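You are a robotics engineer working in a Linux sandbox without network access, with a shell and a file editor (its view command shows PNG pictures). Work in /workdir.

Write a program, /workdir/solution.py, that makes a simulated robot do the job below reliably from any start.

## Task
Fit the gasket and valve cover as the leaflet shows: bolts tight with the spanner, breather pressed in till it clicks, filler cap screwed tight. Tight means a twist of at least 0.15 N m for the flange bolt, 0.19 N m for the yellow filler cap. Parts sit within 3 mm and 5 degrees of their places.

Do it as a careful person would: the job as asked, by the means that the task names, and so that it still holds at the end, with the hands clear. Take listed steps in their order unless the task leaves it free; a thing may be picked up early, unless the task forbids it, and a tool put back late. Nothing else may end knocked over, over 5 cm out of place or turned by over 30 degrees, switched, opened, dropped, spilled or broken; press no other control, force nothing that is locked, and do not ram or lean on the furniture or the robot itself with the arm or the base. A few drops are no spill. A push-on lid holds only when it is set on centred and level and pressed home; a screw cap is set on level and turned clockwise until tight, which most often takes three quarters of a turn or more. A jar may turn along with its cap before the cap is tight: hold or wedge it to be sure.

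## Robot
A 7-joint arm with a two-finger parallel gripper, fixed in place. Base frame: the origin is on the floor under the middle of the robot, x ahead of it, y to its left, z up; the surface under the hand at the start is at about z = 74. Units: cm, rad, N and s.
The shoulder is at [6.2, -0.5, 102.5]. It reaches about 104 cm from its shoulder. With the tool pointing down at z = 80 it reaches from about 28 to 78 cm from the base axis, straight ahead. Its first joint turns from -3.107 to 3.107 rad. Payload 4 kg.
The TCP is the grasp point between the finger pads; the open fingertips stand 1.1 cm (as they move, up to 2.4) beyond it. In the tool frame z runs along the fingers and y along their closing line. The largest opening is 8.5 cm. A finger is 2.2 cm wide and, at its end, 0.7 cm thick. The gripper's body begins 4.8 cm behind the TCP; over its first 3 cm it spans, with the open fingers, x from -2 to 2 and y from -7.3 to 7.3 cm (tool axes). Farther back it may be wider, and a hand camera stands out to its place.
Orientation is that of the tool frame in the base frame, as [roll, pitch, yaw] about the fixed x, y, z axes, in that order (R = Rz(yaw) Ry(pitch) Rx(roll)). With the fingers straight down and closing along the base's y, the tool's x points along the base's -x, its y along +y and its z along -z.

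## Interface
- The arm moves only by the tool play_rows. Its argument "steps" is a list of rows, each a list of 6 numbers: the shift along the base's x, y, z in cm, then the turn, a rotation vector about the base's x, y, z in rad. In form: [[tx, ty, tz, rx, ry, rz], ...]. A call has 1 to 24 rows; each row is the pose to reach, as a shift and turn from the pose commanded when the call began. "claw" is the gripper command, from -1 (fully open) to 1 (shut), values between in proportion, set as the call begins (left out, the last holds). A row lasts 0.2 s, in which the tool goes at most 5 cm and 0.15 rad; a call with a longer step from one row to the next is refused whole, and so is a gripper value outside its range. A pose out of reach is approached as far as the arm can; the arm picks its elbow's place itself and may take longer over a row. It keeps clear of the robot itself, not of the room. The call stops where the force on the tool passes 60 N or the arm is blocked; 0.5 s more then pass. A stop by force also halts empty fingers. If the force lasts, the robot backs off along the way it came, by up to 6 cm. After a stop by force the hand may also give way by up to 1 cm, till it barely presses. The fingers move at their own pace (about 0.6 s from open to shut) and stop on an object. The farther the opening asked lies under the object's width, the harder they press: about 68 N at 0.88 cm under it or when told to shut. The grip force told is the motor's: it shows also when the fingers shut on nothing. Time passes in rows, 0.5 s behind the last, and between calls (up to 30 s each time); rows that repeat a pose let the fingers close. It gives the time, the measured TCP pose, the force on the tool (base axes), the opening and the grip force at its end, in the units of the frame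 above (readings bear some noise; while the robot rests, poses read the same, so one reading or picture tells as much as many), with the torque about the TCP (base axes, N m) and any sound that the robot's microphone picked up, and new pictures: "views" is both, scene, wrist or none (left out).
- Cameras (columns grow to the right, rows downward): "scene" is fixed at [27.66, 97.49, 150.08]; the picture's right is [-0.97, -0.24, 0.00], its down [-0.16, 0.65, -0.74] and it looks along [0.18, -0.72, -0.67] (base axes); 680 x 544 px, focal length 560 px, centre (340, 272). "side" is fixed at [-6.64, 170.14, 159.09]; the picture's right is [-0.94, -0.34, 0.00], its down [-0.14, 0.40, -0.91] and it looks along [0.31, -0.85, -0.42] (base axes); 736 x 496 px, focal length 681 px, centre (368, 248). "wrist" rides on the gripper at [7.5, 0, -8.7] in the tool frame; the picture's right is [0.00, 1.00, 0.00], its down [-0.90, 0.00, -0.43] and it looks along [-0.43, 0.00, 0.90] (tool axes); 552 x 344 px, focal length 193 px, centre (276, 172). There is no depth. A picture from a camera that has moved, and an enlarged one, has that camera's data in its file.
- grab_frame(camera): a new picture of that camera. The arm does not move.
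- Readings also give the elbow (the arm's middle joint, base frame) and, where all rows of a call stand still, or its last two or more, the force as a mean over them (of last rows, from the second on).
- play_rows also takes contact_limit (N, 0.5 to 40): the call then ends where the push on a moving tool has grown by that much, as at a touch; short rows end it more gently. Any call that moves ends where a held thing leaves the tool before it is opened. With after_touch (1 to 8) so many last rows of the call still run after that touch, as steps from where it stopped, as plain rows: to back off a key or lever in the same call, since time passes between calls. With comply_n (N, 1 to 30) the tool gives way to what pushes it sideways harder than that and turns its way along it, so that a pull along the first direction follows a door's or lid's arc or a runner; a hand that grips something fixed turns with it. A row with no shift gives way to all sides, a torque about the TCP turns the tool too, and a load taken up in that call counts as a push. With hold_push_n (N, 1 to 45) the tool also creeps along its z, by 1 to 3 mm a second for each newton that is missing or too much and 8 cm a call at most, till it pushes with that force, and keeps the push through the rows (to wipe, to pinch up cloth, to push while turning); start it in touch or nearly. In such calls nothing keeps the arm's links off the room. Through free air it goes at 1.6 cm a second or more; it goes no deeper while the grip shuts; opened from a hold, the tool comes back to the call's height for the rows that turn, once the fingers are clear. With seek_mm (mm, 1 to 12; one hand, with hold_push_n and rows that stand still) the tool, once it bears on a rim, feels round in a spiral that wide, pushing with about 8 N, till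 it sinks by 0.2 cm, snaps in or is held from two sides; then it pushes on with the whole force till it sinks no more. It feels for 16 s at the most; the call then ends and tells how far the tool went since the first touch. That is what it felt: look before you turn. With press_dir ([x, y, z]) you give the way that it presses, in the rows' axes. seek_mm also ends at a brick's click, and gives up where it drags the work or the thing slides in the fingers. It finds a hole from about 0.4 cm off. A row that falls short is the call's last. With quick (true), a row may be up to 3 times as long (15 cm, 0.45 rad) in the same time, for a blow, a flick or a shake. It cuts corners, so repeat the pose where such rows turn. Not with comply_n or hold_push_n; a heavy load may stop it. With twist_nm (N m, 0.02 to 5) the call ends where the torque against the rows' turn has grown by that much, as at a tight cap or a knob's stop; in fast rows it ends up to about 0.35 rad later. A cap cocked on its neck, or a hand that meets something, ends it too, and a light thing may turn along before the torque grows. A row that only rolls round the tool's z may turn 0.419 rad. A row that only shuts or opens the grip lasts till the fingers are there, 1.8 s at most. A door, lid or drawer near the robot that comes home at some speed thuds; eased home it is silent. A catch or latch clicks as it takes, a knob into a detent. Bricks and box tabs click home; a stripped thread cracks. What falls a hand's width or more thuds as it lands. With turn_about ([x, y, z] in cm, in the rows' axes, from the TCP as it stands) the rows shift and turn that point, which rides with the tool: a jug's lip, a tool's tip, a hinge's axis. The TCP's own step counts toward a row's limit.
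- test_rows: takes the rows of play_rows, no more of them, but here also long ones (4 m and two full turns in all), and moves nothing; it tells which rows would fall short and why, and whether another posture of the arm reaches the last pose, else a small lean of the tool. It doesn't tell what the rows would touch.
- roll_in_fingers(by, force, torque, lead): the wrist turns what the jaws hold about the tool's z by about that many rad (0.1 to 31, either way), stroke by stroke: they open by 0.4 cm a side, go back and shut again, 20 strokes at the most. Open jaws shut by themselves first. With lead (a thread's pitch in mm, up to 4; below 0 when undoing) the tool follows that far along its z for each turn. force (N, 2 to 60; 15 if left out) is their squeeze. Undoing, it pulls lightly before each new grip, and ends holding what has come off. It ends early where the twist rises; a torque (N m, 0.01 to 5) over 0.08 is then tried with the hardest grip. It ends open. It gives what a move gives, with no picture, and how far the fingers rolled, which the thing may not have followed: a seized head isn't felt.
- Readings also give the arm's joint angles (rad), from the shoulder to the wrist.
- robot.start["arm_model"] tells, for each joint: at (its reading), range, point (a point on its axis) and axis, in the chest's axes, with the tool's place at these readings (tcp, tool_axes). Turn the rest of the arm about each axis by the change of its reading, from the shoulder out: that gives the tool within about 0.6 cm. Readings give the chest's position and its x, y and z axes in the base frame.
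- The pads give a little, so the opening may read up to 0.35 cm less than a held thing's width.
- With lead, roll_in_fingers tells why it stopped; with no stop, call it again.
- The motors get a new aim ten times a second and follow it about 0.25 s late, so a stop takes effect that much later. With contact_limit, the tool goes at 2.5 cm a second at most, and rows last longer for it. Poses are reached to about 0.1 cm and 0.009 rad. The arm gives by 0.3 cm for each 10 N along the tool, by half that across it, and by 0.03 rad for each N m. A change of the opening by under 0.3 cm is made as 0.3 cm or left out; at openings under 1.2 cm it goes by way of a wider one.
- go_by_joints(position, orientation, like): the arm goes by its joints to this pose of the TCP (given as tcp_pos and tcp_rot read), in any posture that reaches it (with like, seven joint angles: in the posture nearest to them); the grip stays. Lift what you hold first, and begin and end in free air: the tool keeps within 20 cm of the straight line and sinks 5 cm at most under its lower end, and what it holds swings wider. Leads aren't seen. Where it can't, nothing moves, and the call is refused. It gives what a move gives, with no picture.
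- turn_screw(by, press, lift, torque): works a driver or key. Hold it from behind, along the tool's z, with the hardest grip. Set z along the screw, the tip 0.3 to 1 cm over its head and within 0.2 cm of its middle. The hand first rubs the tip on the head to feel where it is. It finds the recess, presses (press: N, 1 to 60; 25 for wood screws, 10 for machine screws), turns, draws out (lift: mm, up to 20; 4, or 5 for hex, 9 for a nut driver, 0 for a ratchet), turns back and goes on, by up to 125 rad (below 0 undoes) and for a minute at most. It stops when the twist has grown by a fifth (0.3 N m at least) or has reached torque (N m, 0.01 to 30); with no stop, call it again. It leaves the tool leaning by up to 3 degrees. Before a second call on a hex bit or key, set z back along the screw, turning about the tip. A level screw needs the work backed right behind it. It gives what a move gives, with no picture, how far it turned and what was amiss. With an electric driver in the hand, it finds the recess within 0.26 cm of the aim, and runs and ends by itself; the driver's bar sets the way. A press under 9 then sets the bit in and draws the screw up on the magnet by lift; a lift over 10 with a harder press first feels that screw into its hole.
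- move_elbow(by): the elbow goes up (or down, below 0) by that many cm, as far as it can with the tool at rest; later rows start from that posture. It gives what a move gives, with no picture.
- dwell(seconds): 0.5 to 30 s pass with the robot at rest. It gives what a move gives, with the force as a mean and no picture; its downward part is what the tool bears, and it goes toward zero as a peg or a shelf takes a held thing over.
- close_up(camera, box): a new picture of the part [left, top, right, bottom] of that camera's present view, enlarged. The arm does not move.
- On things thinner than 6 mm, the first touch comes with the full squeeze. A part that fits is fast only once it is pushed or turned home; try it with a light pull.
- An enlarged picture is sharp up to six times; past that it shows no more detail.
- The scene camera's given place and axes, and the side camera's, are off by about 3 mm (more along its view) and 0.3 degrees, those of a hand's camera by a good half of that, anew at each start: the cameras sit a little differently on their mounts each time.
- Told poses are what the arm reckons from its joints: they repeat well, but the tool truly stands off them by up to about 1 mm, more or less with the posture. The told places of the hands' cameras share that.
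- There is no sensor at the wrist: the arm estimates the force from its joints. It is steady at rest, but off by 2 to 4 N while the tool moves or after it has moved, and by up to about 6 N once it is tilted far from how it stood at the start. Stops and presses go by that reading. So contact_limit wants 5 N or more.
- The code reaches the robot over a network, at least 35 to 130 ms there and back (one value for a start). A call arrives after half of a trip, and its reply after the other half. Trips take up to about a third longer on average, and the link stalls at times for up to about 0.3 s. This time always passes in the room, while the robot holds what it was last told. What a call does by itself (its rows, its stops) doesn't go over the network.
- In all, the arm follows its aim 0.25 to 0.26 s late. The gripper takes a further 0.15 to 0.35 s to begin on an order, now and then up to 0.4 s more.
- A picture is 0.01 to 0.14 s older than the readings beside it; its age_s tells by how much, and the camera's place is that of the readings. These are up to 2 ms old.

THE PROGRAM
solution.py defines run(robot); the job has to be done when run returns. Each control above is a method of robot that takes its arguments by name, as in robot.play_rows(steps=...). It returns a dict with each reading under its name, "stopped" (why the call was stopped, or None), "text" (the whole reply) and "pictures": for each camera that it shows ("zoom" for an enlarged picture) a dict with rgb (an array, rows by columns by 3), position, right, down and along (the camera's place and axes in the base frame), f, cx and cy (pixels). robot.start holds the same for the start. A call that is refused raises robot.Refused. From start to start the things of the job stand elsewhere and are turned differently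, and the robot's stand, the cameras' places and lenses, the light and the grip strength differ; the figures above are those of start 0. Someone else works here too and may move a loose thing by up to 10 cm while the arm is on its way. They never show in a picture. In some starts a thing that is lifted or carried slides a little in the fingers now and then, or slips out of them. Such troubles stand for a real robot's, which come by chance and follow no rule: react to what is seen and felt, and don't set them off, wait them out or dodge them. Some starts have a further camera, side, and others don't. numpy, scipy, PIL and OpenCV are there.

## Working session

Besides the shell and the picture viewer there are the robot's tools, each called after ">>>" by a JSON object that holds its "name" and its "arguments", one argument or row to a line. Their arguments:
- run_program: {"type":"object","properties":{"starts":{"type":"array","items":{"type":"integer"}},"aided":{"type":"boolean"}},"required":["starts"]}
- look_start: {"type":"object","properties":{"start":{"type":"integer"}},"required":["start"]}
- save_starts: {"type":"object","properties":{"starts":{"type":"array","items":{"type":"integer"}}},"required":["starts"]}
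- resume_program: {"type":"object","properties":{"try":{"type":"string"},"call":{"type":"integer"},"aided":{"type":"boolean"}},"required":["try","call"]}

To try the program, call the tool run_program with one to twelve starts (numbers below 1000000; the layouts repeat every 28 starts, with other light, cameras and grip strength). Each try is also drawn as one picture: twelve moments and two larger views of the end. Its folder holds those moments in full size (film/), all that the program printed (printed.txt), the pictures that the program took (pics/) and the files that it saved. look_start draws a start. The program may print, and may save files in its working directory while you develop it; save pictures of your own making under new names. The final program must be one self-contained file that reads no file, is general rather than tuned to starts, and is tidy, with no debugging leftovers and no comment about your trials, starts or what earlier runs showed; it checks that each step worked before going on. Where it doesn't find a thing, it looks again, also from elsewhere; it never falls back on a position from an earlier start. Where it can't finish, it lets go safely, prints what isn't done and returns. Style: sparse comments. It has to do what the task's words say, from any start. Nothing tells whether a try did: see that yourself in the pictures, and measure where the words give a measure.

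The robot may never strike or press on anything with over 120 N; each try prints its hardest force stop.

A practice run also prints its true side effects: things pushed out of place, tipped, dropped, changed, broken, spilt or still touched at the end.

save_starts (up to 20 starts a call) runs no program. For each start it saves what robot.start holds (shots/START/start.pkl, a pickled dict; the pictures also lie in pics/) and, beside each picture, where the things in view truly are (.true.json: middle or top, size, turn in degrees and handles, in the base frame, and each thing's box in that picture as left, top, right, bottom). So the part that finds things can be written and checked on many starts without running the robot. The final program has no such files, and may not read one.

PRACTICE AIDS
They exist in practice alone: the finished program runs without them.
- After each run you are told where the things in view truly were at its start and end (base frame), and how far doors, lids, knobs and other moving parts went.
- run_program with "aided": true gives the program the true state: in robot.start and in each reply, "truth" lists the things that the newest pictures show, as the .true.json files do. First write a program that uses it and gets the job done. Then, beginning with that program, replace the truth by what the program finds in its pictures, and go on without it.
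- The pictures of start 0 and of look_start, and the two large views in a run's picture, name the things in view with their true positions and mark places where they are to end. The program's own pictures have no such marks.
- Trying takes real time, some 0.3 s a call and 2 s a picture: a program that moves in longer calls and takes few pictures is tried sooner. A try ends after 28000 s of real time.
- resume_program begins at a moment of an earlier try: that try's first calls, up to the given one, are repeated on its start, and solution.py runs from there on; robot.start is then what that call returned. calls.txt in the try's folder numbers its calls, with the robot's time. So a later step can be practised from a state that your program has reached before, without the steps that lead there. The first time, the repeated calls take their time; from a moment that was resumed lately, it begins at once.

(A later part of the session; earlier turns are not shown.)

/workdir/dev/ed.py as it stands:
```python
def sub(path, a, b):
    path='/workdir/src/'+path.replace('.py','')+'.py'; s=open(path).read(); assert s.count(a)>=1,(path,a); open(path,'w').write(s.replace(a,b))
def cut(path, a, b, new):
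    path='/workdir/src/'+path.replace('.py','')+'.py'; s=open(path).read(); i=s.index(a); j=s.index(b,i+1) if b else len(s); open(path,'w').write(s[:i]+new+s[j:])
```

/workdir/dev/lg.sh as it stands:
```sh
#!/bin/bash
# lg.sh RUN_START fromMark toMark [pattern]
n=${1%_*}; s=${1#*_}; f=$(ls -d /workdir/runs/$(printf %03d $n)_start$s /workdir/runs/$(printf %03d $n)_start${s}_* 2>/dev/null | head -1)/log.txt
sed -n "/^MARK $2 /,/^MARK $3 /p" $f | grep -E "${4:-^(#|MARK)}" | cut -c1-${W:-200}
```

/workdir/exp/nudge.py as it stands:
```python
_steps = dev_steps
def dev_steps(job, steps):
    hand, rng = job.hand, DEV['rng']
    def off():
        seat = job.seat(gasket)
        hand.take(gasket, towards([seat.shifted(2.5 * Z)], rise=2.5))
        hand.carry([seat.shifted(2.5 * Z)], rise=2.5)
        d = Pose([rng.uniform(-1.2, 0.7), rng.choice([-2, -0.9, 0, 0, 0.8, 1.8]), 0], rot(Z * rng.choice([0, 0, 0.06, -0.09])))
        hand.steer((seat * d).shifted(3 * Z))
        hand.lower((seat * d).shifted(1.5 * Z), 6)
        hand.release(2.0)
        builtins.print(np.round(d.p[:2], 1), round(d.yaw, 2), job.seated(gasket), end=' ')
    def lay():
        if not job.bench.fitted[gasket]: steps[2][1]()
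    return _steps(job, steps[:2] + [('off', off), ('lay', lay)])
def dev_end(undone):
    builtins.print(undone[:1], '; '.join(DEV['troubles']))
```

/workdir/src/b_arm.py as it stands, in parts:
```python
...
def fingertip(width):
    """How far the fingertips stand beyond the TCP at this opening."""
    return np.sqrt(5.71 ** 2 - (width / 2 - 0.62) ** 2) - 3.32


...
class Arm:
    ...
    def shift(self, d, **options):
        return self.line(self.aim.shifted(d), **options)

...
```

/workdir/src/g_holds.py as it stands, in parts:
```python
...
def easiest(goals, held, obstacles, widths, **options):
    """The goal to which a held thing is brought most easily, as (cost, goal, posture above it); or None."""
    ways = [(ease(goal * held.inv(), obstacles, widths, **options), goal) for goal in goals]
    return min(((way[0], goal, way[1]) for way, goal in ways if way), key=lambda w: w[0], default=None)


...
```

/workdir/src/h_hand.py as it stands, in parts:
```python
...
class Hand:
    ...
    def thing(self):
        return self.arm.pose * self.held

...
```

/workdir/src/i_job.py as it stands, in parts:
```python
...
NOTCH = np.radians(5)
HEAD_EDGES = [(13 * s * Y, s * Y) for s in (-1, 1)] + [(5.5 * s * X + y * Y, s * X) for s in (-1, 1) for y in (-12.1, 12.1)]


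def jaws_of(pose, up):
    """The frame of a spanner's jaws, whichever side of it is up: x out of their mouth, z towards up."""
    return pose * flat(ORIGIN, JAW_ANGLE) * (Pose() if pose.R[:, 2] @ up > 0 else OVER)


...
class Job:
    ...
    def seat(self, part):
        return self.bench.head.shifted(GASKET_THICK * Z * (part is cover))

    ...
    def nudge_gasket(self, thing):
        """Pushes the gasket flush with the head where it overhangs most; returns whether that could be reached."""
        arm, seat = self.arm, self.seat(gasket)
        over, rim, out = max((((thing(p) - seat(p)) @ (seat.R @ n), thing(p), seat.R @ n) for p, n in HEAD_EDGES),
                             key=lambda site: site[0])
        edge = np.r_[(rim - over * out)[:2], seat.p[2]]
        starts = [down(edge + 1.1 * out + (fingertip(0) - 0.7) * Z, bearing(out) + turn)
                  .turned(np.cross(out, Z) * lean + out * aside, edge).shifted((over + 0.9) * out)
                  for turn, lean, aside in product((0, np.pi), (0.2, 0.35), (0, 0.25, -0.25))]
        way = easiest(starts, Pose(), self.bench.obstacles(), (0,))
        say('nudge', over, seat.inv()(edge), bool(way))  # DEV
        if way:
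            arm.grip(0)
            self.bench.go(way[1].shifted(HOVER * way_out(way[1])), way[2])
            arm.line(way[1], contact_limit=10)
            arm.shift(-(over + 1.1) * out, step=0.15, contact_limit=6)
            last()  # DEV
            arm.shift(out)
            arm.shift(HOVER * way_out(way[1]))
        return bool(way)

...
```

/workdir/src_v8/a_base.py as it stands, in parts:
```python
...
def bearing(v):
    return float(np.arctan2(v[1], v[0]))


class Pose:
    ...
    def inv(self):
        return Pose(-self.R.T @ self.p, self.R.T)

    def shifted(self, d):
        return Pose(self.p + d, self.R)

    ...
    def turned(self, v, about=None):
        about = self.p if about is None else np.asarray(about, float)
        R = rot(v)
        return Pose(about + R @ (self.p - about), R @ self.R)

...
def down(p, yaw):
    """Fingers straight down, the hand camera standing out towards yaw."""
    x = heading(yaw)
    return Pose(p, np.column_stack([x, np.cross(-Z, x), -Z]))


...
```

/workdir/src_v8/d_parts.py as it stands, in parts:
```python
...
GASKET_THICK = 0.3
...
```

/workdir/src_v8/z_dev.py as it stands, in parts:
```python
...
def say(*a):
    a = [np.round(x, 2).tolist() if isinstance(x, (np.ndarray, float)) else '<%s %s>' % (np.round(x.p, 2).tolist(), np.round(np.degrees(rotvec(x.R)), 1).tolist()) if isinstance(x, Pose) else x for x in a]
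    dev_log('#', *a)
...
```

>>> {"name": "run_program", "arguments": {
  "starts": [86,87,92,94,41,27,88,91],
  "aided": true
}}

```text
start 86: the program ran to its end; ended at 419 s after 180 calls; force stops 0; side effects: none; picture: runs/038_start86/film.png
truly, at the start (base frame, cm): cork gasket middle [66.0, -25.5, 75.5], turned -90.0 degrees; small valve cover middle [71.0, 34.9, 76.7], turned 72.0 degrees; flange bolt middle [47.6, 30.6, 74.5], turned 86.0 degrees; flange bolt middle [43.7, -7.1, 74.5], turned -90.0 degrees; flange bolt middle [54.9, 0.4, 74.5], turned -138.0 degrees; flange bolt middle [53.1, 18.1, 74.5], turned -165.0 degrees; breather valve middle [44.5, 22.6, 74.9], turned -76.0 degrees; yellow filler cap middle [49.7, 50.1, 75.7], turned 68.0 degrees
truly, at the end (base frame, cm): cork gasket middle [67.0, 4.9, 82.0], turned -90.0 degrees; small valve cover middle [71.0, 34.9, 76.7], turned 72.0 degrees; flange bolt middle [47.6, 30.6, 74.5], turned 86.0 degrees; flange bolt middle [43.7, -7.1, 74.5], turned -90.0 degrees; flange bolt middle [54.9, 0.4, 74.5], turned -138.0 degrees; flange bolt middle [53.1, 18.1, 74.5], turned -165.0 degrees; breather valve middle [44.5, 22.6, 74.9], turned -76.0 degrees; yellow filler cap middle [49.7, 50.1, 75.7], turned 68.0 degrees; combination spanner middle [49.5, -22.0, 75.8], turned -90.0 degrees
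[0.5 1.8] 0.0 False [] 2 the gasket slipped out of the fingers

start 87: the program ran to its end; ended at 350 s after 143 calls; force stops 0; side effects: none; picture: runs/038_start87/film.png
truly, at the start (base frame, cm): cork gasket middle [66.0, -5.5, 75.5], turned -90.0 degrees; small valve cover middle [68.7, 53.0, 76.7], turned 71.0 degrees; flange bolt middle [51.3, 12.5, 74.5], turned -114.0 degrees; flange bolt middle [53.7, 58.8, 74.5], turned -152.0 degrees; flange bolt middle [55.9, 26.4, 74.5], turned -175.0 degrees; flange bolt middle [52.7, 37.8, 74.5], turned 167.0 degrees; breather valve middle [54.1, 47.1, 74.9], turned -180.0 degrees; yellow filler cap middle [43.8, 39.5, 75.7], turned -80.0 degrees
truly, at the end (base frame, cm): cork gasket middle [67.0, 25.1, 82.0], turned -90.0 degrees; small valve cover middle [68.7, 53.0, 76.7], turned 71.0 degrees; flange bolt middle [51.3, 12.5, 74.5], turned -114.0 degrees; flange bolt middle [53.7, 58.8, 74.5], turned -152.0 degrees; flange bolt middle [55.9, 26.4, 74.5], turned -175.0 degrees; flange bolt middle [52.7, 37.8, 74.5], turned 167.0 degrees; breather valve middle [54.1, 47.1, 74.9], turned -180.0 degrees; yellow filler cap middle [43.8, 39.5, 75.7], turned -80.0 degrees; combination spanner middle [49.5, -2.0, 75.8], turned -90.0 degrees
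[-0.6  0. ] -0.09 False []

start 92: the program ran to its end; ended at 570 s after 243 calls; force stops 0; side effects: none; picture: runs/038_start92/film.png
truly, at the start (base frame, cm): cork gasket middle [61.0, -20.5, 75.5], turned -90.0 degrees; small valve cover middle [66.9, 46.0, 76.7], turned -103.0 degrees; flange bolt middle [45.0, -3.9, 74.5], turned -117.0 degrees; flange bolt middle [58.7, -5.6, 74.5], turned 132.0 degrees; flange bolt middle [51.5, -1.0, 74.5], turned 143.0 degrees; flange bolt middle [48.7, 6.8, 74.5], turned 111.0 degrees; breather valve middle [47.3, 16.7, 74.9], turned 90.0 degrees; yellow filler cap middle [48.3, 23.9, 75.7], turned -4.0 degrees
truly, at the end (base frame, cm): cork gasket middle [62.0, 9.9, 82.0], turned -90.0 degrees; small valve cover middle [66.9, 46.0, 76.7], turned -103.0 degrees; flange bolt middle [45.0, -3.9, 74.5], turned -117.0 degrees; flange bolt middle [58.7, -5.6, 74.5], turned 132.0 degrees; flange bolt middle [51.5, -1.0, 74.5], turned 143.0 degrees; flange bolt middle [48.7, 6.8, 74.5], turned 111.0 degrees; breather valve middle [47.3, 16.7, 74.9], turned 90.0 degrees; yellow filler cap middle [48.3, 23.9, 75.7], turned -4.0 degrees; combination spanner middle [44.5, -17.0, 75.8], turned -90.0 degrees
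[-0.2  0.8] -0.09 False []

start 94: the program ran to its end; ended at 268 s after 120 calls; force stops 0; side effects: none; picture: runs/038_start94/film.png
truly, at the start (base frame, cm): cork gasket middle [66.0, -15.5, 75.5], turned -90.0 degrees; small valve cover middle [69.7, 50.2, 76.7], turned 105.0 degrees; flange bolt middle [69.4, 32.4, 74.5], turned 151.0 degrees; flange bolt middle [54.1, 18.4, 74.5], turned 93.0 degrees; flange bolt middle [54.4, 5.0, 74.5], turned -172.0 degrees; flange bolt middle [54.3, 32.4, 74.5], turned 78.0 degrees; breather valve middle [55.1, 24.9, 74.9], turned 123.0 degrees; yellow filler cap middle [52.3, 49.0, 75.7], turned 26.0 degrees
truly, at the end (base frame, cm): cork gasket middle [67.0, 14.9, 82.0], turned -90.0 degrees; small valve cover middle [69.7, 50.2, 76.7], turned 105.0 degrees; flange bolt middle [69.4, 32.4, 74.5], turned 151.0 degrees; flange bolt middle [54.1, 18.4, 74.5], turned 93.0 degrees; flange bolt middle [54.4, 5.0, 74.5], turned -172.0 degrees; flange bolt middle [54.3, 32.4, 74.5], turned 78.0 degrees; breather valve middle [55.1, 24.9, 74.9], turned 123.0 degrees; yellow filler cap middle [52.3, 49.0, 75.7], turned 26.0 degrees; combination spanner middle [49.5, -12.0, 75.8], turned -90.0 degrees
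[ 0.1 -0.9] 0.06 False []

start 41: the program ran to its end; ended at 156 s after 65 calls; force stops 0; side effects: none; picture: runs/038_start41/film.png
truly, at the start (base frame, cm): cork gasket middle [56.0, -15.5, 75.5], turned -90.0 degrees; small valve cover middle [58.8, 44.1, 76.7], turned 89.0 degrees; flange bolt middle [47.6, 32.4, 74.5], turned 76.0 degrees; flange bolt middle [41.4, 34.1, 74.7], turned -53.0 degrees; flange bolt middle [45.9, 48.0, 74.5], turned -176.0 degrees; flange bolt middle [43.0, 3.7, 74.5], turned 177.0 degrees; breather valve middle [33.9, 16.1, 74.9], turned 1.0 degrees; yellow filler cap middle [36.6, 42.3, 75.7], turned 74.0 degrees
truly, at the end (base frame, cm): cork gasket middle [57.1, 15.0, 82.0], turned -90.0 degrees; small valve cover middle [58.8, 44.1, 76.7], turned 89.0 degrees; flange bolt middle [47.6, 32.4, 74.5], turned 76.0 degrees; flange bolt middle [41.4, 34.1, 74.7], turned -53.0 degrees; flange bolt middle [45.9, 48.0, 74.5], turned -176.0 degrees; flange bolt middle [43.0, 3.7, 74.5], turned 177.0 degrees; breather valve middle [33.9, 16.1, 74.9], turned 1.0 degrees; yellow filler cap middle [36.6, 42.3, 75.7], turned 74.0 degrees; combination spanner middle [39.5, -12.0, 75.8], turned -90.0 degrees
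[-0.3 -0.9] -0.09 True []

start 27: the program ran to its end; ended at 352 s after 147 calls; force stops 0; side effects: none; picture: runs/038_start27/film.png
truly, at the start (base frame, cm): cork gasket middle [56.0, -20.5, 75.5], turned -90.0 degrees; small valve cover middle [60.6, 41.5, 76.7], turned -94.0 degrees; flange bolt middle [42.4, -3.5, 74.5], turned -20.0 degrees; flange bolt middle [51.8, -5.7, 74.5], turned -85.0 degrees; flange bolt middle [45.0, 12.6, 74.5], turned -169.0 degrees; flange bolt middle [44.9, -5.3, 74.5], turned -118.0 degrees; breather valve middle [40.8, 24.4, 74.9], turned -90.0 degrees; yellow filler cap middle [46.7, 36.3, 75.7], turned -13.0 degrees; combination spanner middle [39.5, -17.0, 75.8], turned -90.0 degrees; leaflet middle [82.6, 5.5, 87.3], turned -86.0 degrees
truly, at the end (base frame, cm): cork gasket middle [57.0, 10.0, 82.0], turned -90.0 degrees; small valve cover middle [60.6, 41.5, 76.7], turned -94.0 degrees; flange bolt middle [42.4, -3.5, 74.5], turned -20.0 degrees; flange bolt middle [51.8, -5.7, 74.5], turned -85.0 degrees; flange bolt middle [45.0, 12.6, 74.5], turned -169.0 degrees; flange bolt middle [44.9, -5.3, 74.5], turned -118.0 degrees; breather valve middle [40.8, 24.4, 74.9], turned -90.0 degrees; yellow filler cap middle [46.7, 36.3, 75.7], turned -13.0 degrees; combination spanner middle [39.5, -17.0, 75.8], turned -90.0 degrees
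[ 0.4 -2. ] 0.0 False []

start 88: the program ran to its end; ended at 337 s after 144 calls; force stops 0; side effects: none; picture: runs/038_start88/film.png
truly, at the start (base frame, cm): cork gasket middle [61.0, -20.5, 75.5], turned -90.0 degrees; small valve cover middle [65.0, 35.0, 76.7], turned 175.0 degrees; flange bolt middle [47.6, 6.3, 74.5], turned -161.0 degrees; flange bolt middle [51.9, 6.8, 74.5], turned -22.0 degrees; flange bolt middle [50.5, 22.2, 74.5], turned 134.0 degrees; flange bolt middle [39.4, 17.4, 74.5], turned -157.0 degrees; breather valve middle [40.2, 36.0, 74.9], turned 101.0 degrees; yellow filler cap middle [42.8, 25.4, 75.7], turned 51.0 degrees; combination spanner middle [44.5, -17.0, 75.8], turned -90.0 degrees
truly, at the end (base frame, cm): cork gasket middle [62.0, 9.9, 82.0], turned -90.0 degrees; small valve cover middle [65.0, 35.0, 76.7], turned 175.0 degrees; flange bolt middle [47.6, 6.3, 74.5], turned -161.0 degrees; flange bolt middle [51.9, 6.8, 74.5], turned -22.0 degrees; flange bolt middle [50.5, 22.2, 74.5], turned 134.0 degrees; flange bolt middle [39.4, 17.4, 74.5], turned -157.0 degrees; breather valve middle [40.2, 36.0, 74.9], turned 101.0 degrees; yellow filler cap middle [42.8, 25.4, 75.7], turned 51.0 degrees; combination spanner middle [44.5, -17.0, 75.8], turned -90.0 degrees
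[-0.9  0. ] 0.06 False [] 2 the gasket slipped out of the fingers

start 91: the program ran to its end; ended at 1187 s after 490 calls; force stops 0; side effects: none; picture: runs/038_start91/film.png
truly, at the start (base frame, cm): cork gasket middle [66.0, -15.5, 75.5], turned -90.0 degrees; small valve cover middle [68.2, 36.8, 76.7], turned -179.0 degrees; flange bolt middle [44.0, 39.5, 74.5], turned 162.0 degrees; flange bolt middle [44.0, 4.0, 74.5], turned -161.0 degrees; flange bolt middle [52.7, 1.0, 74.5], turned 130.0 degrees; flange bolt middle [56.2, 18.4, 74.5], turned 49.0 degrees; breather valve middle [49.5, 52.2, 74.9], turned -73.0 degrees; yellow filler cap middle [65.4, 51.1, 75.7], turned 41.0 degrees; combination spanner middle [49.5, -12.0, 75.8], turned -90.0 degrees
truly, at the end (base frame, cm): cork gasket middle [67.0, 15.0, 82.0], turned -90.0 degrees; small valve cover middle [68.2, 36.8, 76.7], turned -179.0 degrees; flange bolt middle [44.0, 39.5, 74.5], turned 162.0 degrees; flange bolt middle [44.0, 4.0, 74.5], turned -161.0 degrees; flange bolt middle [52.7, 1.0, 74.5], turned 130.0 degrees; flange bolt middle [56.2, 18.4, 74.5], turned 49.0 degrees; breather valve middle [49.5, 52.2, 74.9], turned -73.0 degrees; yellow filler cap middle [65.4, 51.1, 75.7], turned 41.0 degrees; combination spanner middle [49.5, -12.0, 75.8], turned -90.0 degrees
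[-0.7  0.8] 0.0 False [] 3 the gasket was not gripped; 3 the gasket slipped out of the fingers
```

```bash
cd /workdir; for r in 38_91 38_92 38_27 38_87; do echo == $r; W=260 dev/lg.sh $r 0 900 '# nudge|laid gas|TROUBLE|# grasp|rake' | sed 's/# laid gasket.*\(gas([^)]*)\) \[(\(\[[^]]*\]\), \([-0-9.]*\).*/\1 \3/; s/# nudge//; s/, 0.0\] True/]/' | tail -n +2 | cut -c1-60 | tr '\n' '|'; echo; done; W=200 dev/lg.sh 38_91 60 130 'nudge_gasket' | cut -c1-170 | grep -v '^#' | head -8
```

```text
== 38_91
gas(-4,2,6;4) -90.0| 0.76 [-0.59, 13.0]|gas(-1,0,5;4) -90.0| 0.69 [-5.5, -12.12]|gas(-1,0,5;4) -89.0| 1.06 [-5.5, 12.09]|gas(-1,1,5;4) -91.0| 1.07 [-5.5, -12.09]|gas(-1,0,5;4) -89.0| 1.05 [-5.5, 12.09]|gas(-1,1,5;4) -91.0|# grasp gasket 207 5.0 2.25 <[-4.72, -6.8, 2.46] [127.3, 127|# TROUBLE lay the gasket was not gripped| 0.87 [-5.5, -12.1]|gas(-1,0,5;4) -89.0| 1.05 [-5.5, 12.1]|gas(-1,1,5;4) -91.0| 1.06 [-5.5, -12.09]|gas(-1,0,5;4) -89.0| 0.95 [-5.5, 12.14]|gas(-1,0,5;4) -91.0| 1.04 [-5.5, -12.05]|gas(-1,0,5;4) -90.0|# grasp gasket 204 5.0 2.25 <[-4.72, 6.8, 2.46] [127.3, -127|# TROUBLE lay the gasket slipped out of the fingers|gas(-1,1,6;4) -90.0| 0.97 [-5.5, -11.63]|gas(-5,1,6;4) -87.0| 1.09 [-5.5, 12.42]|gas(-2,-1,5;3) -92.0| 0.87 [-5.5, -11.62]|gas(-1,0,3;2) -89.0| 0.45 [-0.06, 13.0]|gas(-1,0,0;0) -90.0|
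== 38_92
gas(-3,7,13;4) -95.0| 1.35 [-5.5, -10.68]|gas(-3,8,13;4) -95.0| 1.33 [-5.5, -10.67]|gas(-3,8,13;4) -95.0| 1.32 [-5.5, -10.69]|gas(-3,8,13;4) -95.0| 1.32 [-5.5, -10.66]|gas(-3,8,13;4) -95.0| 1.32 [-5.5, -10.68]|gas(-3,8,13;4) -95.0|# grasp gasket 31 2.0 2.25 <[-4.72, -4.3, 2.46] [127.3, 127.|gas(0,1,0;0) -90.0|
== 38_27
gas(5,-20,12;6) -90.0| 1.99 [0.54, -13.0]|gas(0,-1,5;4) -89.0| 0.58 [5.5, -11.99]|gas(0,1,5;3) -91.0| 0.56 [5.5, 12.08]|gas(0,0,0;0) -90.0|
== 38_87
gas(-5,0,13;11) -95.0| 1.4 [-5.5, -11.54]|gas(-1,0,5;4) -92.0| 0.95 [5.5, 12.02]|gas(-1,0,5;3) -88.0| 0.72 [5.5, -11.97]|gas(-1,1,0;0) -90.0|
```

```bash
cd /workdir; W=200 dev/lg.sh 38_91 60 130 '# nudge|laid gas|# measure|# rest' | cut -c1-190 | head -16; grep -n "def dev_err" -A16 src/z_dev.py
```

```text
63:def dev_err(part, pose, frame=None):
64-    c = pose(part.shape.middle * ([1, 0, 0] if part is spanner else 1)); T = tru(part.name)
65-    if not T: return part.name[:3] + '?'
66-    t = min(T, key=lambda t: np.linalg.norm(t[0] - c)); d = np.array(t[0]) - c
67-    if frame: d = d @ frame.R
68-    return '%s(%d,%d,%d;%d)' % (part.name[:3], *np.round(d * 10), t[2])
69-def dev_enc(x):
70-    if isinstance(x, Pose): return ('POSE', x.p.tolist(), x.R.tolist())
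71-    if isinstance(x, Part): return ('PART', (PARTS + (stick,)).index(x))
72-    if isinstance(x, Hold): return [('HOLD', i, HOLDS[p].index(x)) for i, p in enumerate(PARTS) if x in HOLDS[p]][0]
73-    if isinstance(x, np.ndarray): return ('ARR', x.tolist())
74-    if isinstance(x, dict): return {dev_enc(k): dev_enc(v) for k, v in x.items() if not isinstance(v, (Arm, Bench, View, Hand))}
75-    if isinstance(x, Likeness): return ('LIKE', dev_enc(vars(x)))
76-    if isinstance(x, list): return [dev_enc(v) for v in x]
77-    if isinstance(x, np.generic): return x.item()
78-    return x if isinstance(x, (int, float, str, set, tuple)) else None
79-def dev_dec(x):
```

```bash
cd /workdir; grep -E '# nudge|laid gas|# measure|# rest|^# [0-9].*nudge' runs/038_start91/log.txt | cut -c1-180 | sed -n 4,18p; grep -n "^def tru" -A6 src/z_dev.py
```

```text
# laid gasket <[-0.25, 0.56, 0.51] [1.6, -0.8, 0.8]> <[-0.33, 0.54, 0.0] [0.0, 0.0, 1.8]> 0.38 0.65986294 1.01 1.0 gas(-4,2,6;4) [([66.3, 15.7, 82.6], -90.0, 4)]
# measure gasket 1 0.29 0.0 gas(-9,8,13;4)
# measure gasket 2 0.24 0.0 gas(-10,5,10;4)
# measure gasket 3 0.88 0.23 gas(0,0,0;4)
# rest 1.33 True gas(-1,0,6;4)
# nudge 0.76 [-0.59, 13.0, 0.0] True
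# laid gasket <[-0.65, -0.05, 0.5] [0.0, -3.5, -0.3]> <[-0.59, -0.08, 0.0] [0.0, 0.0, -0.3]> 0.61 0.7530971 0.67 0.97 gas(-1,0,5;4) [([66.3, 14.9, 82.4], -90.0, 4)]
# measure gasket 1 0.27 0.0 gas(-9,3,4;4)
# measure gasket 2 0.29 0.0 gas(-9,-1,7;4)
# measure gasket 3 0.85 0.23 gas(-1,0,0;4)
# rest 0.93 True gas(0,1,5;4)
# nudge 0.69 [-5.5, -12.12, 0.0] True
# laid gasket <[-0.85, 0.07, 0.5] [-0.1, -3.7, 1.0]> <[-0.79, 0.12, 0.0] [0.0, 0.0, 1.1]> 0.64 0.6514774 1.06 1.0 gas(-1,0,5;4) [([66.1, 15.1, 82.4], -89.0, 4)]
# measure gasket 1 0.23 0.0 gas(-12,2,8;4)
# measure gasket 2 0.27 0.0 gas(-12,1,10;4)
54:def tru(name): return [t for t in DEV['truth'] or [] if name in t['name']]
55-
56-def dev_fit(fit, views):
57-    import os
58-    DEV['f'] = DEV.get('f', 0) + 1
59-    rec = [(getattr(e.view, 'number', 0), e.view.project(fit.pose(e.points)).astype(np.float32), e.found.astype(np.float32), e.weight.astype(np.float32)) for e in fit.edges]
60-    pickle.dump((rec, fit.quality, fit.pose.p, fit.pose.R), open('fits.pkl', 'ab'))
61:def tru(name): return [(t['centre'], t['yaw'], t['tilt']) for t in DEV['truth'] or [] if name in t['name']]
62-
63-def dev_err(part, pose, frame=None):
64-    c = pose(part.shape.middle * ([1, 0, 0] if part is spanner else 1)); T = tru(part.name)
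65-    if not T: return part.name[:3] + '?'
66-    t = min(T, key=lambda t: np.linalg.norm(t[0] - c)); d = np.array(t[0]) - c
67-    if frame: d = d @ frame.R
```

```bash
cd /workdir; cat > dev/e1.py <<'E'
exec(open('dev/ed.py').read())
cut('i_job.py','HEAD_EDGES = ','\n\ndef jaws_of','''HEAD_EDGES = [(5.5 * s * X + y * Y, s * X) for s, ys in ((-1, (-6, 0, 6)), (1, (-9, 0, 9))) for y in ys]
HEAD_EDGES += [(13 * s * Y, s * Y) for s in (-1, 1)]
''')
cut('i_job.py','        over, rim, out = max(','        way = easiest(starts','''        point, normal = max(HEAD_EDGES, key=lambda site: (seat.inv()(thing(site[0])) - site[0]) @ site[1]
                            - 0.025 * abs(np.cross(*site)[2]))
        rim, out = thing(point + GASKET_THICK * Z), seat.R @ normal
        over = (rim - seat(point)) @ out
        starts = [down(rim + 1.1 * out + (fingertip(0) - 1.0) * Z, bearing(out) + turn)
                  .turned(np.cross(out, Z) * lean + out * aside, rim).shifted(1.2 * out)
                  for turn, lean, aside in product((0, np.pi), (0.3, 0.45), (0, 0.25, -0.25))]
''')
sub('i_job.py',"say('nudge', over, seat.inv()(edge), bool(way))","say('nudge', over, point, bool(way))")
sub('i_job.py',"arm.shift(-(over + 1.1) * out","arm.shift(-(over + 1.35) * out")
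E
python3 dev/e1.py; grep -n "def nudge_gasket" -A24 src/i_job.py; echo 'SEED=0' >> exp/nudge.py; ./build.sh exp/nudge.py
```

```text
73:    def nudge_gasket(self, thing):
74-        """Pushes the gasket flush with the head where it overhangs most; returns whether that could be reached."""
75-        arm, seat = self.arm, self.seat(gasket)
76-        point, normal = max(HEAD_EDGES, key=lambda site: (seat.inv()(thing(site[0])) - site[0]) @ site[1]
77-                            - 0.025 * abs(np.cross(*site)[2]))
78-        rim, out = thing(point + GASKET_THICK * Z), seat.R @ normal
79-        over = (rim - seat(point)) @ out
80-        starts = [down(rim + 1.1 * out + (fingertip(0) - 1.0) * Z, bearing(out) + turn)
81-                  .turned(np.cross(out, Z) * lean + out * aside, rim).shifted(1.2 * out)
82-                  for turn, lean, aside in product((0, np.pi), (0.3, 0.45), (0, 0.25, -0.25))]
83-        way = easiest(starts, Pose(), self.bench.obstacles(), (0,))
84-        say('nudge', over, point, bool(way))  # DEV
85-        if way:
86-            arm.grip(0)
87-            self.bench.go(way[1].shifted(HOVER * way_out(way[1])), way[2])
88-            arm.line(way[1], contact_limit=10)
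89-            arm.shift(-(over + 1.35) * out, step=0.15, contact_limit=6)
90-            last()  # DEV
91-            arm.shift(out)
92-            arm.shift(HOVER * way_out(way[1]))
93-        return bool(way)
94-
95-    def nudged_home(self):
96-        """Works a gasket that lies almost on its seat into place; returns whether it then is there."""
97-        bench, seat = self.bench, self.seat(gasket)
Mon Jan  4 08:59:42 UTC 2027
```

>>> {"name": "run_program", "arguments": {
  "starts": [91,92,87,93,95,88],
  "aided": true
}}

```text
start 91: the program ran to its end; ended at 3027 s after 1218 calls; force stops 0; side effects: none; picture: runs/039_start91/film.png
truly, at the start (base frame, cm): cork gasket middle [66.0, -15.5, 75.5], turned -90.0 degrees; small valve cover middle [68.2, 36.8, 76.7], turned -179.0 degrees; flange bolt middle [44.0, 39.5, 74.5], turned 162.0 degrees; flange bolt middle [44.0, 4.0, 74.5], turned -161.0 degrees; flange bolt middle [52.7, 1.0, 74.5], turned 130.0 degrees; flange bolt middle [56.2, 18.4, 74.5], turned 49.0 degrees; breather valve middle [49.5, 52.2, 74.9], turned -73.0 degrees; yellow filler cap middle [65.4, 51.1, 75.7], turned 41.0 degrees; combination spanner middle [49.5, -12.0, 75.8], turned -90.0 degrees
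truly, at the end (base frame, cm): cork gasket middle [66.3, 14.9, 82.4], turned -90.0 degrees; small valve cover middle [68.2, 36.8, 76.7], turned -179.0 degrees; flange bolt middle [44.0, 39.5, 74.5], turned 162.0 degrees; flange bolt middle [44.0, 4.0, 74.5], turned -161.0 degrees; flange bolt middle [52.7, 1.0, 74.5], turned 130.0 degrees; flange bolt middle [56.2, 18.4, 74.5], turned 49.0 degrees; breather valve middle [49.5, 52.2, 74.9], turned -73.0 degrees; yellow filler cap middle [65.4, 51.1, 75.7], turned 41.0 degrees; combination spanner middle [49.5, -12.0, 75.8], turned -90.0 degrees
[-0.7  0.8] 0.0 False ['lay'] 3 the gasket cannot be reached; 3 the gasket cannot be reached; 3 the gasket cannot be reached; 3 the gasket cannot be reached; 3 the gasket cannot be reached; 3 the gasket cannot be reached; 3 the gasket cannot be reached; 3 the gasket cannot be reached

start 92: the program ran to its end; ended at 296 s after 123 calls; force stops 0; side effects: none; picture: runs/039_start92/film.png
truly, at the start (base frame, cm): cork gasket middle [61.0, -20.5, 75.5], turned -90.0 degrees; small valve cover middle [66.9, 46.0, 76.7], turned -103.0 degrees; flange bolt middle [45.0, -3.9, 74.5], turned -117.0 degrees; flange bolt middle [58.7, -5.6, 74.5], turned 132.0 degrees; flange bolt middle [51.5, -1.0, 74.5], turned 143.0 degrees; flange bolt middle [48.7, 6.8, 74.5], turned 111.0 degrees; breather valve middle [47.3, 16.7, 74.9], turned 90.0 degrees; yellow filler cap middle [48.3, 23.9, 75.7], turned -4.0 degrees
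truly, at the end (base frame, cm): cork gasket middle [62.0, 10.0, 82.0], turned -90.0 degrees; small valve cover middle [66.9, 46.0, 76.7], turned -103.0 degrees; flange bolt middle [45.0, -3.9, 74.5], turned -117.0 degrees; flange bolt middle [58.7, -5.6, 74.5], turned 132.0 degrees; flange bolt middle [51.5, -1.0, 74.5], turned 143.0 degrees; flange bolt middle [48.7, 6.8, 74.5], turned 111.0 degrees; breather valve middle [47.3, 16.7, 74.9], turned 90.0 degrees; yellow filler cap middle [48.3, 23.9, 75.7], turned -4.0 degrees; combination spanner middle [44.5, -17.0, 75.8], turned -90.0 degrees
[-0.2  0.8] -0.09 False []

start 87: the program ran to its end; ended at 282 s after 118 calls; force stops 0; side effects: none; picture: runs/039_start87/film.png
truly, at the start (base frame, cm): cork gasket middle [66.0, -5.5, 75.5], turned -90.0 degrees; small valve cover middle [68.7, 53.0, 76.7], turned 71.0 degrees; flange bolt middle [51.3, 12.5, 74.5], turned -114.0 degrees; flange bolt middle [53.7, 58.8, 74.5], turned -152.0 degrees; flange bolt middle [55.9, 26.4, 74.5], turned -175.0 degrees; flange bolt middle [52.7, 37.8, 74.5], turned 167.0 degrees; breather valve middle [54.1, 47.1, 74.9], turned -180.0 degrees; yellow filler cap middle [43.8, 39.5, 75.7], turned -80.0 degrees
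truly, at the end (base frame, cm): cork gasket middle [67.0, 25.0, 82.0], turned -90.0 degrees; small valve cover middle [68.7, 53.0, 76.7], turned 71.0 degrees; flange bolt middle [51.3, 12.5, 74.5], turned -114.0 degrees; flange bolt middle [53.7, 58.8, 74.5], turned -152.0 degrees; flange bolt middle [55.9, 26.4, 74.5], turned -175.0 degrees; flange bolt middle [52.7, 37.8, 74.5], turned 167.0 degrees; breather valve middle [54.1, 47.1, 74.9], turned -180.0 degrees; yellow filler cap middle [43.8, 39.5, 75.7], turned -80.0 degrees; combination spanner middle [49.5, -2.0, 75.8], turned -90.0 degrees
[-0.6  0. ] -0.09 False []

start 93: the program ran to its end; ended at 215 s after 93 calls; force stops 0; side effects: none; picture: runs/039_start93/film.png
truly, at the start (base frame, cm): cork gasket middle [71.0, -15.5, 75.5], turned -90.0 degrees; small valve cover middle [74.4, 41.1, 76.7], turned 8.0 degrees; flange bolt middle [54.5, 39.5, 74.7], turned 43.0 degrees; flange bolt middle [53.8, 44.7, 74.5], turned -100.0 degrees; flange bolt middle [46.9, 38.9, 74.4], turned -91.0 degrees; flange bolt middle [60.1, 26.1, 74.5], turned -144.0 degrees; breather valve middle [51.2, 55.5, 74.9], turned 102.0 degrees; yellow filler cap middle [50.4, 26.1, 75.7], turned -125.0 degrees
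truly, at the end (base frame, cm): cork gasket middle [72.0, 15.0, 82.0], turned -90.0 degrees; small valve cover middle [74.4, 41.1, 76.7], turned 8.0 degrees; flange bolt middle [54.5, 39.5, 74.7], turned 43.0 degrees; flange bolt middle [53.8, 44.7, 74.5], turned -100.0 degrees; flange bolt middle [46.9, 38.9, 74.4], turned -91.0 degrees; flange bolt middle [60.1, 26.1, 74.5], turned -144.0 degrees; breather valve middle [51.2, 55.5, 74.9], turned 102.0 degrees; yellow filler cap middle [50.4, 26.1, 75.7], turned -125.0 degrees; combination spanner middle [54.5, -12.0, 75.8], turned -90.0 degrees
[0.5 1.8] 0.0 False []

start 95: the program ran to its end; ended at 2938 s after 1176 calls; force stops 0; side effects: none; picture: runs/039_start95/film.png
truly, at the start (base frame, cm): cork gasket middle [56.0, -15.5, 75.5], turned -90.0 degrees; small valve cover middle [58.2, 48.8, 76.7], turned 75.0 degrees; flange bolt middle [47.0, 16.0, 74.9], turned -163.0 degrees; flange bolt middle [35.5, 36.7, 74.5], turned 160.0 degrees; flange bolt middle [43.5, 28.8, 74.5], turned 118.0 degrees; flange bolt middle [33.2, 29.6, 74.5], turned -86.0 degrees; breather valve middle [38.2, 25.7, 74.9], turned 114.0 degrees; yellow filler cap middle [38.6, 48.4, 75.7], turned -91.0 degrees
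truly, at the end (base frame, cm): cork gasket middle [56.3, 15.1, 82.4], turned -90.0 degrees; small valve cover middle [58.2, 48.8, 76.7], turned 75.0 degrees; flange bolt middle [47.0, 16.0, 74.9], turned -163.0 degrees; flange bolt middle [35.5, 36.7, 74.5], turned 160.0 degrees; flange bolt middle [43.5, 28.8, 74.5], turned 118.0 degrees; flange bolt middle [33.2, 29.6, 74.5], turned -86.0 degrees; breather valve middle [38.2, 25.7, 74.9], turned 114.0 degrees; yellow filler cap middle [38.6, 48.4, 75.7], turned -91.0 degrees; combination spanner middle [39.5, -12.0, 75.8], turned -90.0 degrees
[-0.8 -0.9] 0.0 False ['lay'] 3 the gasket cannot be reached; 3 the gasket cannot be reached; 3 the gasket cannot be reached; 3 the gasket cannot be reached; 3 the gasket cannot be reached; 3 the gasket cannot be reached; 3 the gasket cannot be reached; 3 the gasket cannot be reached

start 88: the program ran to its end; ended at 228 s after 96 calls; force stops 0; side effects: none; picture: runs/039_start88/film.png
truly, at the start (base frame, cm): cork gasket middle [61.0, -20.5, 75.5], turned -90.0 degrees; small valve cover middle [65.0, 35.0, 76.7], turned 175.0 degrees; flange bolt middle [47.6, 6.3, 74.5], turned -161.0 degrees; flange bolt middle [51.9, 6.8, 74.5], turned -22.0 degrees; flange bolt middle [50.5, 22.2, 74.5], turned 134.0 degrees; flange bolt middle [39.4, 17.4, 74.5], turned -157.0 degrees; breather valve middle [40.2, 36.0, 74.9], turned 101.0 degrees; yellow filler cap middle [42.8, 25.4, 75.7], turned 51.0 degrees; combination spanner middle [44.5, -17.0, 75.8], turned -90.0 degrees
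truly, at the end (base frame, cm): cork gasket middle [62.0, 9.9, 82.0], turned -90.0 degrees; small valve cover middle [65.0, 35.0, 76.7], turned 175.0 degrees; flange bolt middle [47.6, 6.3, 74.5], turned -161.0 degrees; flange bolt middle [51.9, 6.8, 74.5], turned -22.0 degrees; flange bolt middle [50.5, 22.2, 74.5], turned 134.0 degrees; flange bolt middle [39.4, 17.4, 74.5], turned -157.0 degrees; breather valve middle [40.2, 36.0, 74.9], turned 101.0 degrees; yellow filler cap middle [42.8, 25.4, 75.7], turned 51.0 degrees; combination spanner middle [44.5, -17.0, 75.8], turned -90.0 degrees
[-0.9  0. ] 0.06 False []
```

```bash
cd /workdir; grep -E '# nudge|^[0-9].*nudge' runs/039_start95/log.txt | cut -c1-200 | sed -n 6,16p; grep -n "PIC" runs/039_start95/log.txt | sed -n 70,80p | cut -c1-70;  python3 dev/pv.py 39_95 70-75 L3 -raw
```

```text
83 200.6 play {} [57.49, 0.43, 87.84] [2.883, -0.298, -1.534] F [-1.0, -0.3, -1.3] T [0.03, -0.24, -0.2] o 0.0 62.2   nudge_gasket/nudged_home q [0.157, 0.85, 0.0, 1.175, 0.257, 1.424, -1.808]
# nudge 0.77 [-5.5, 0.0, 0.0] True
104 252.2 play {'claw': 1.0} [48.84, 20.81, 96.16] [2.635, -0.12, 0.351] F [-1.7, -0.3, -0.8] T [0.02, -0.41, -0.17] o 0.0 61.6  ['mean force: [-1.62, -0.27, -0.78]'] grip/nudge_gasket q [0.792, 0.527
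106 257.3 play {'contact_limit': 10} [48.79, 15.01, 83.84] [3.136, 0.3, -0.003] F [-1.8, 1.5, 0.4] T [-0.12, -0.46, 0.2] o 0.0 62.2   nudge_gasket/nudged_home q [0.276, 0.77, -0.009, 1.461, -0.079, 1.
107 260.6 play {'contact_limit': 6} [50.3, 15.03, 83.91] [3.136, 0.3, -0.001] F [-3.2, 0.6, -1.3] T [0.07, -0.55, -0.16] o 0.0 72.9 stopped in row 14: the force on the tool changed by as much as was a
108 261.6 play {} [49.33, 15.07, 83.87] [3.136, 0.298, -0.001] F [-1.0, -0.3, 0.1] T [0.14, -0.31, -0.32] o 0.0 61.5   nudge_gasket/nudged_home q [0.274, 0.778, -0.009, 1.442, -0.077, 1.211, -0.246]
109 262.9 play {} [49.32, 15.07, 87.89] [3.136, 0.298, -0.003] F [-1.1, -0.3, -1.4] T [-0.02, -0.2, -0.22] o 0.0 61.1   nudge_gasket/nudged_home q [0.276, 0.724, -0.009, 1.401, -0.075, 1.306, -0.253]
# nudge 0.67 [-5.5, 0.0, 0.0] True
130 317.7 play {'claw': 1.0} [48.81, 20.78, 96.21] [2.637, -0.125, 0.351] F [-2.1, 0.4, 0.6] T [-0.02, -0.4, -0.06] o 0.0 62.0  ['mean force: [-2.1, 0.35, 0.54]'] grip/nudge_gasket q [0.792, 0.524, 0.
132 322.8 play {'contact_limit': 10} [48.95, 15.01, 83.88] [3.14, 0.304, -0.002] F [-1.2, -0.3, 0.7] T [0.02, -0.47, 0.15] o 0.0 62.2   nudge_gasket/nudged_home q [0.276, 0.773, -0.005, 1.452, -0.084,
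133 326.1 play {'contact_limit': 6} [50.31, 15.03, 83.95] [3.14, 0.304, -0.002] F [-2.4, 0.1, -0.4] T [0.07, -0.36, -0.1] o 0.0 72.7 stopped in row 13: the force on the tool changed by as much as was 
179:PIC 70 wrist ['ear_views', 'seated', 'nudged_home', 'lay_gasket']
180:PIC 71 wrist ['ear_views', 'seated', 'nudged_home', 'lay_gasket']
181:PIC 72 wrist ['ear_views', 'seated', 'nudged_home', 'lay_gasket']
182:PIC 73 wrist ['ear_views', 'seated', 'nudged_home', 'lay_gasket']
184:PIC 74 wrist ['ear_views', 'seated', 'nudged_home', 'lay_gasket']
185:PIC 75 wrist ['ear_views', 'seated', 'nudged_home', 'lay_gasket']
186:PIC 76 wrist ['ear_views', 'seated', 'nudged_home', 'lay_gasket']
187:PIC 77 wrist ['ear_views', 'seated', 'nudged_home', 'lay_gasket']
190:PIC 78 wrist ['pictures', 'measure', 'locate', 'nudged_home']
191:PIC 79 wrist ['pictures', 'measure', 'locate', 'nudged_home']
194:PIC 80 wrist ['pictures', 'measure', 'locate', 'nudged_home']
```

View /workdir/dev/v.png

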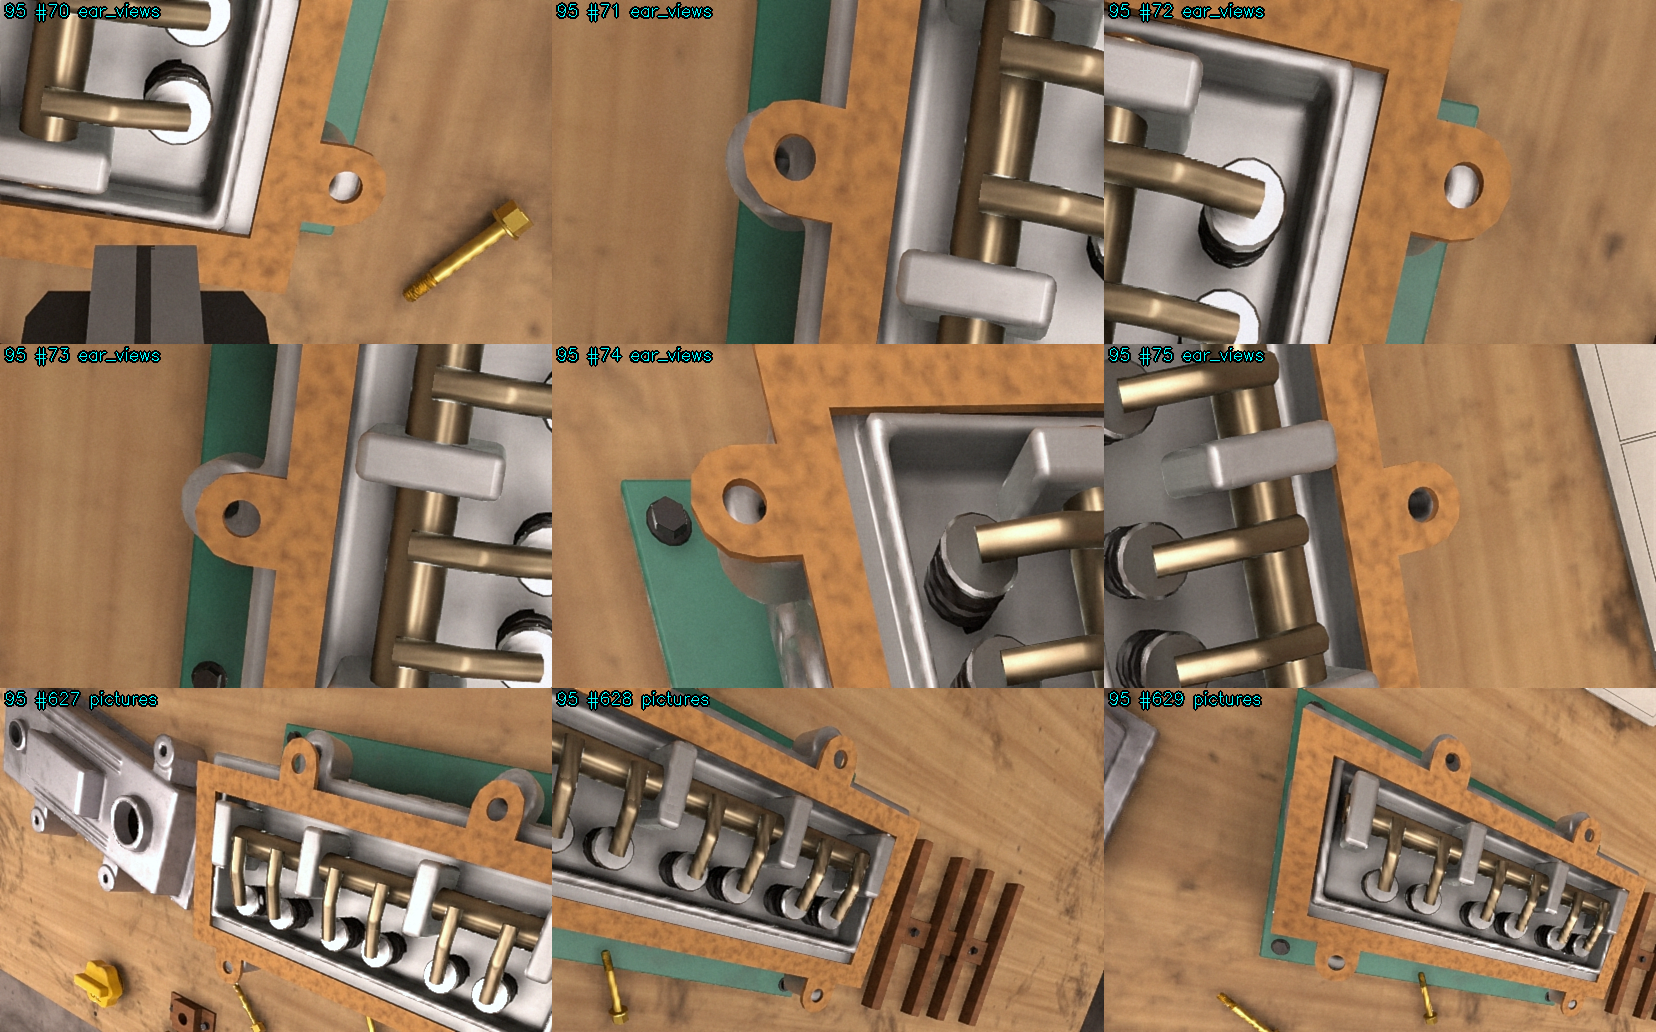

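```bash
cd /workdir; cat > dev/e1.py <<'E'
exec(open('dev/ed.py').read())
sub('i_job.py',"        over = (rim - seat(point)) @ out\n","        over, ahead = (rim - seat(point)) @ out, 0.35 * Z - out\n")
sub('i_job.py',"rim).shifted(1.2 * out)","rim).shifted(-1.2 * ahead)")
sub('i_job.py',"arm.shift(-(over + 1.35) * out, step=0.15, contact_limit=6)","arm.shift((over + 1.35) * ahead, step=0.12, contact_limit=9)")
sub('i_job.py','"""Pushes the gasket flush with the head where it overhangs most; returns whether that could be reached."""','"""Eases the gasket up and in where it overhangs the head most; returns whether that could be reached."""')
E
python3 dev/e1.py; ./build.sh exp/nudge.py
```

```text
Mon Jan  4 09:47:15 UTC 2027
```

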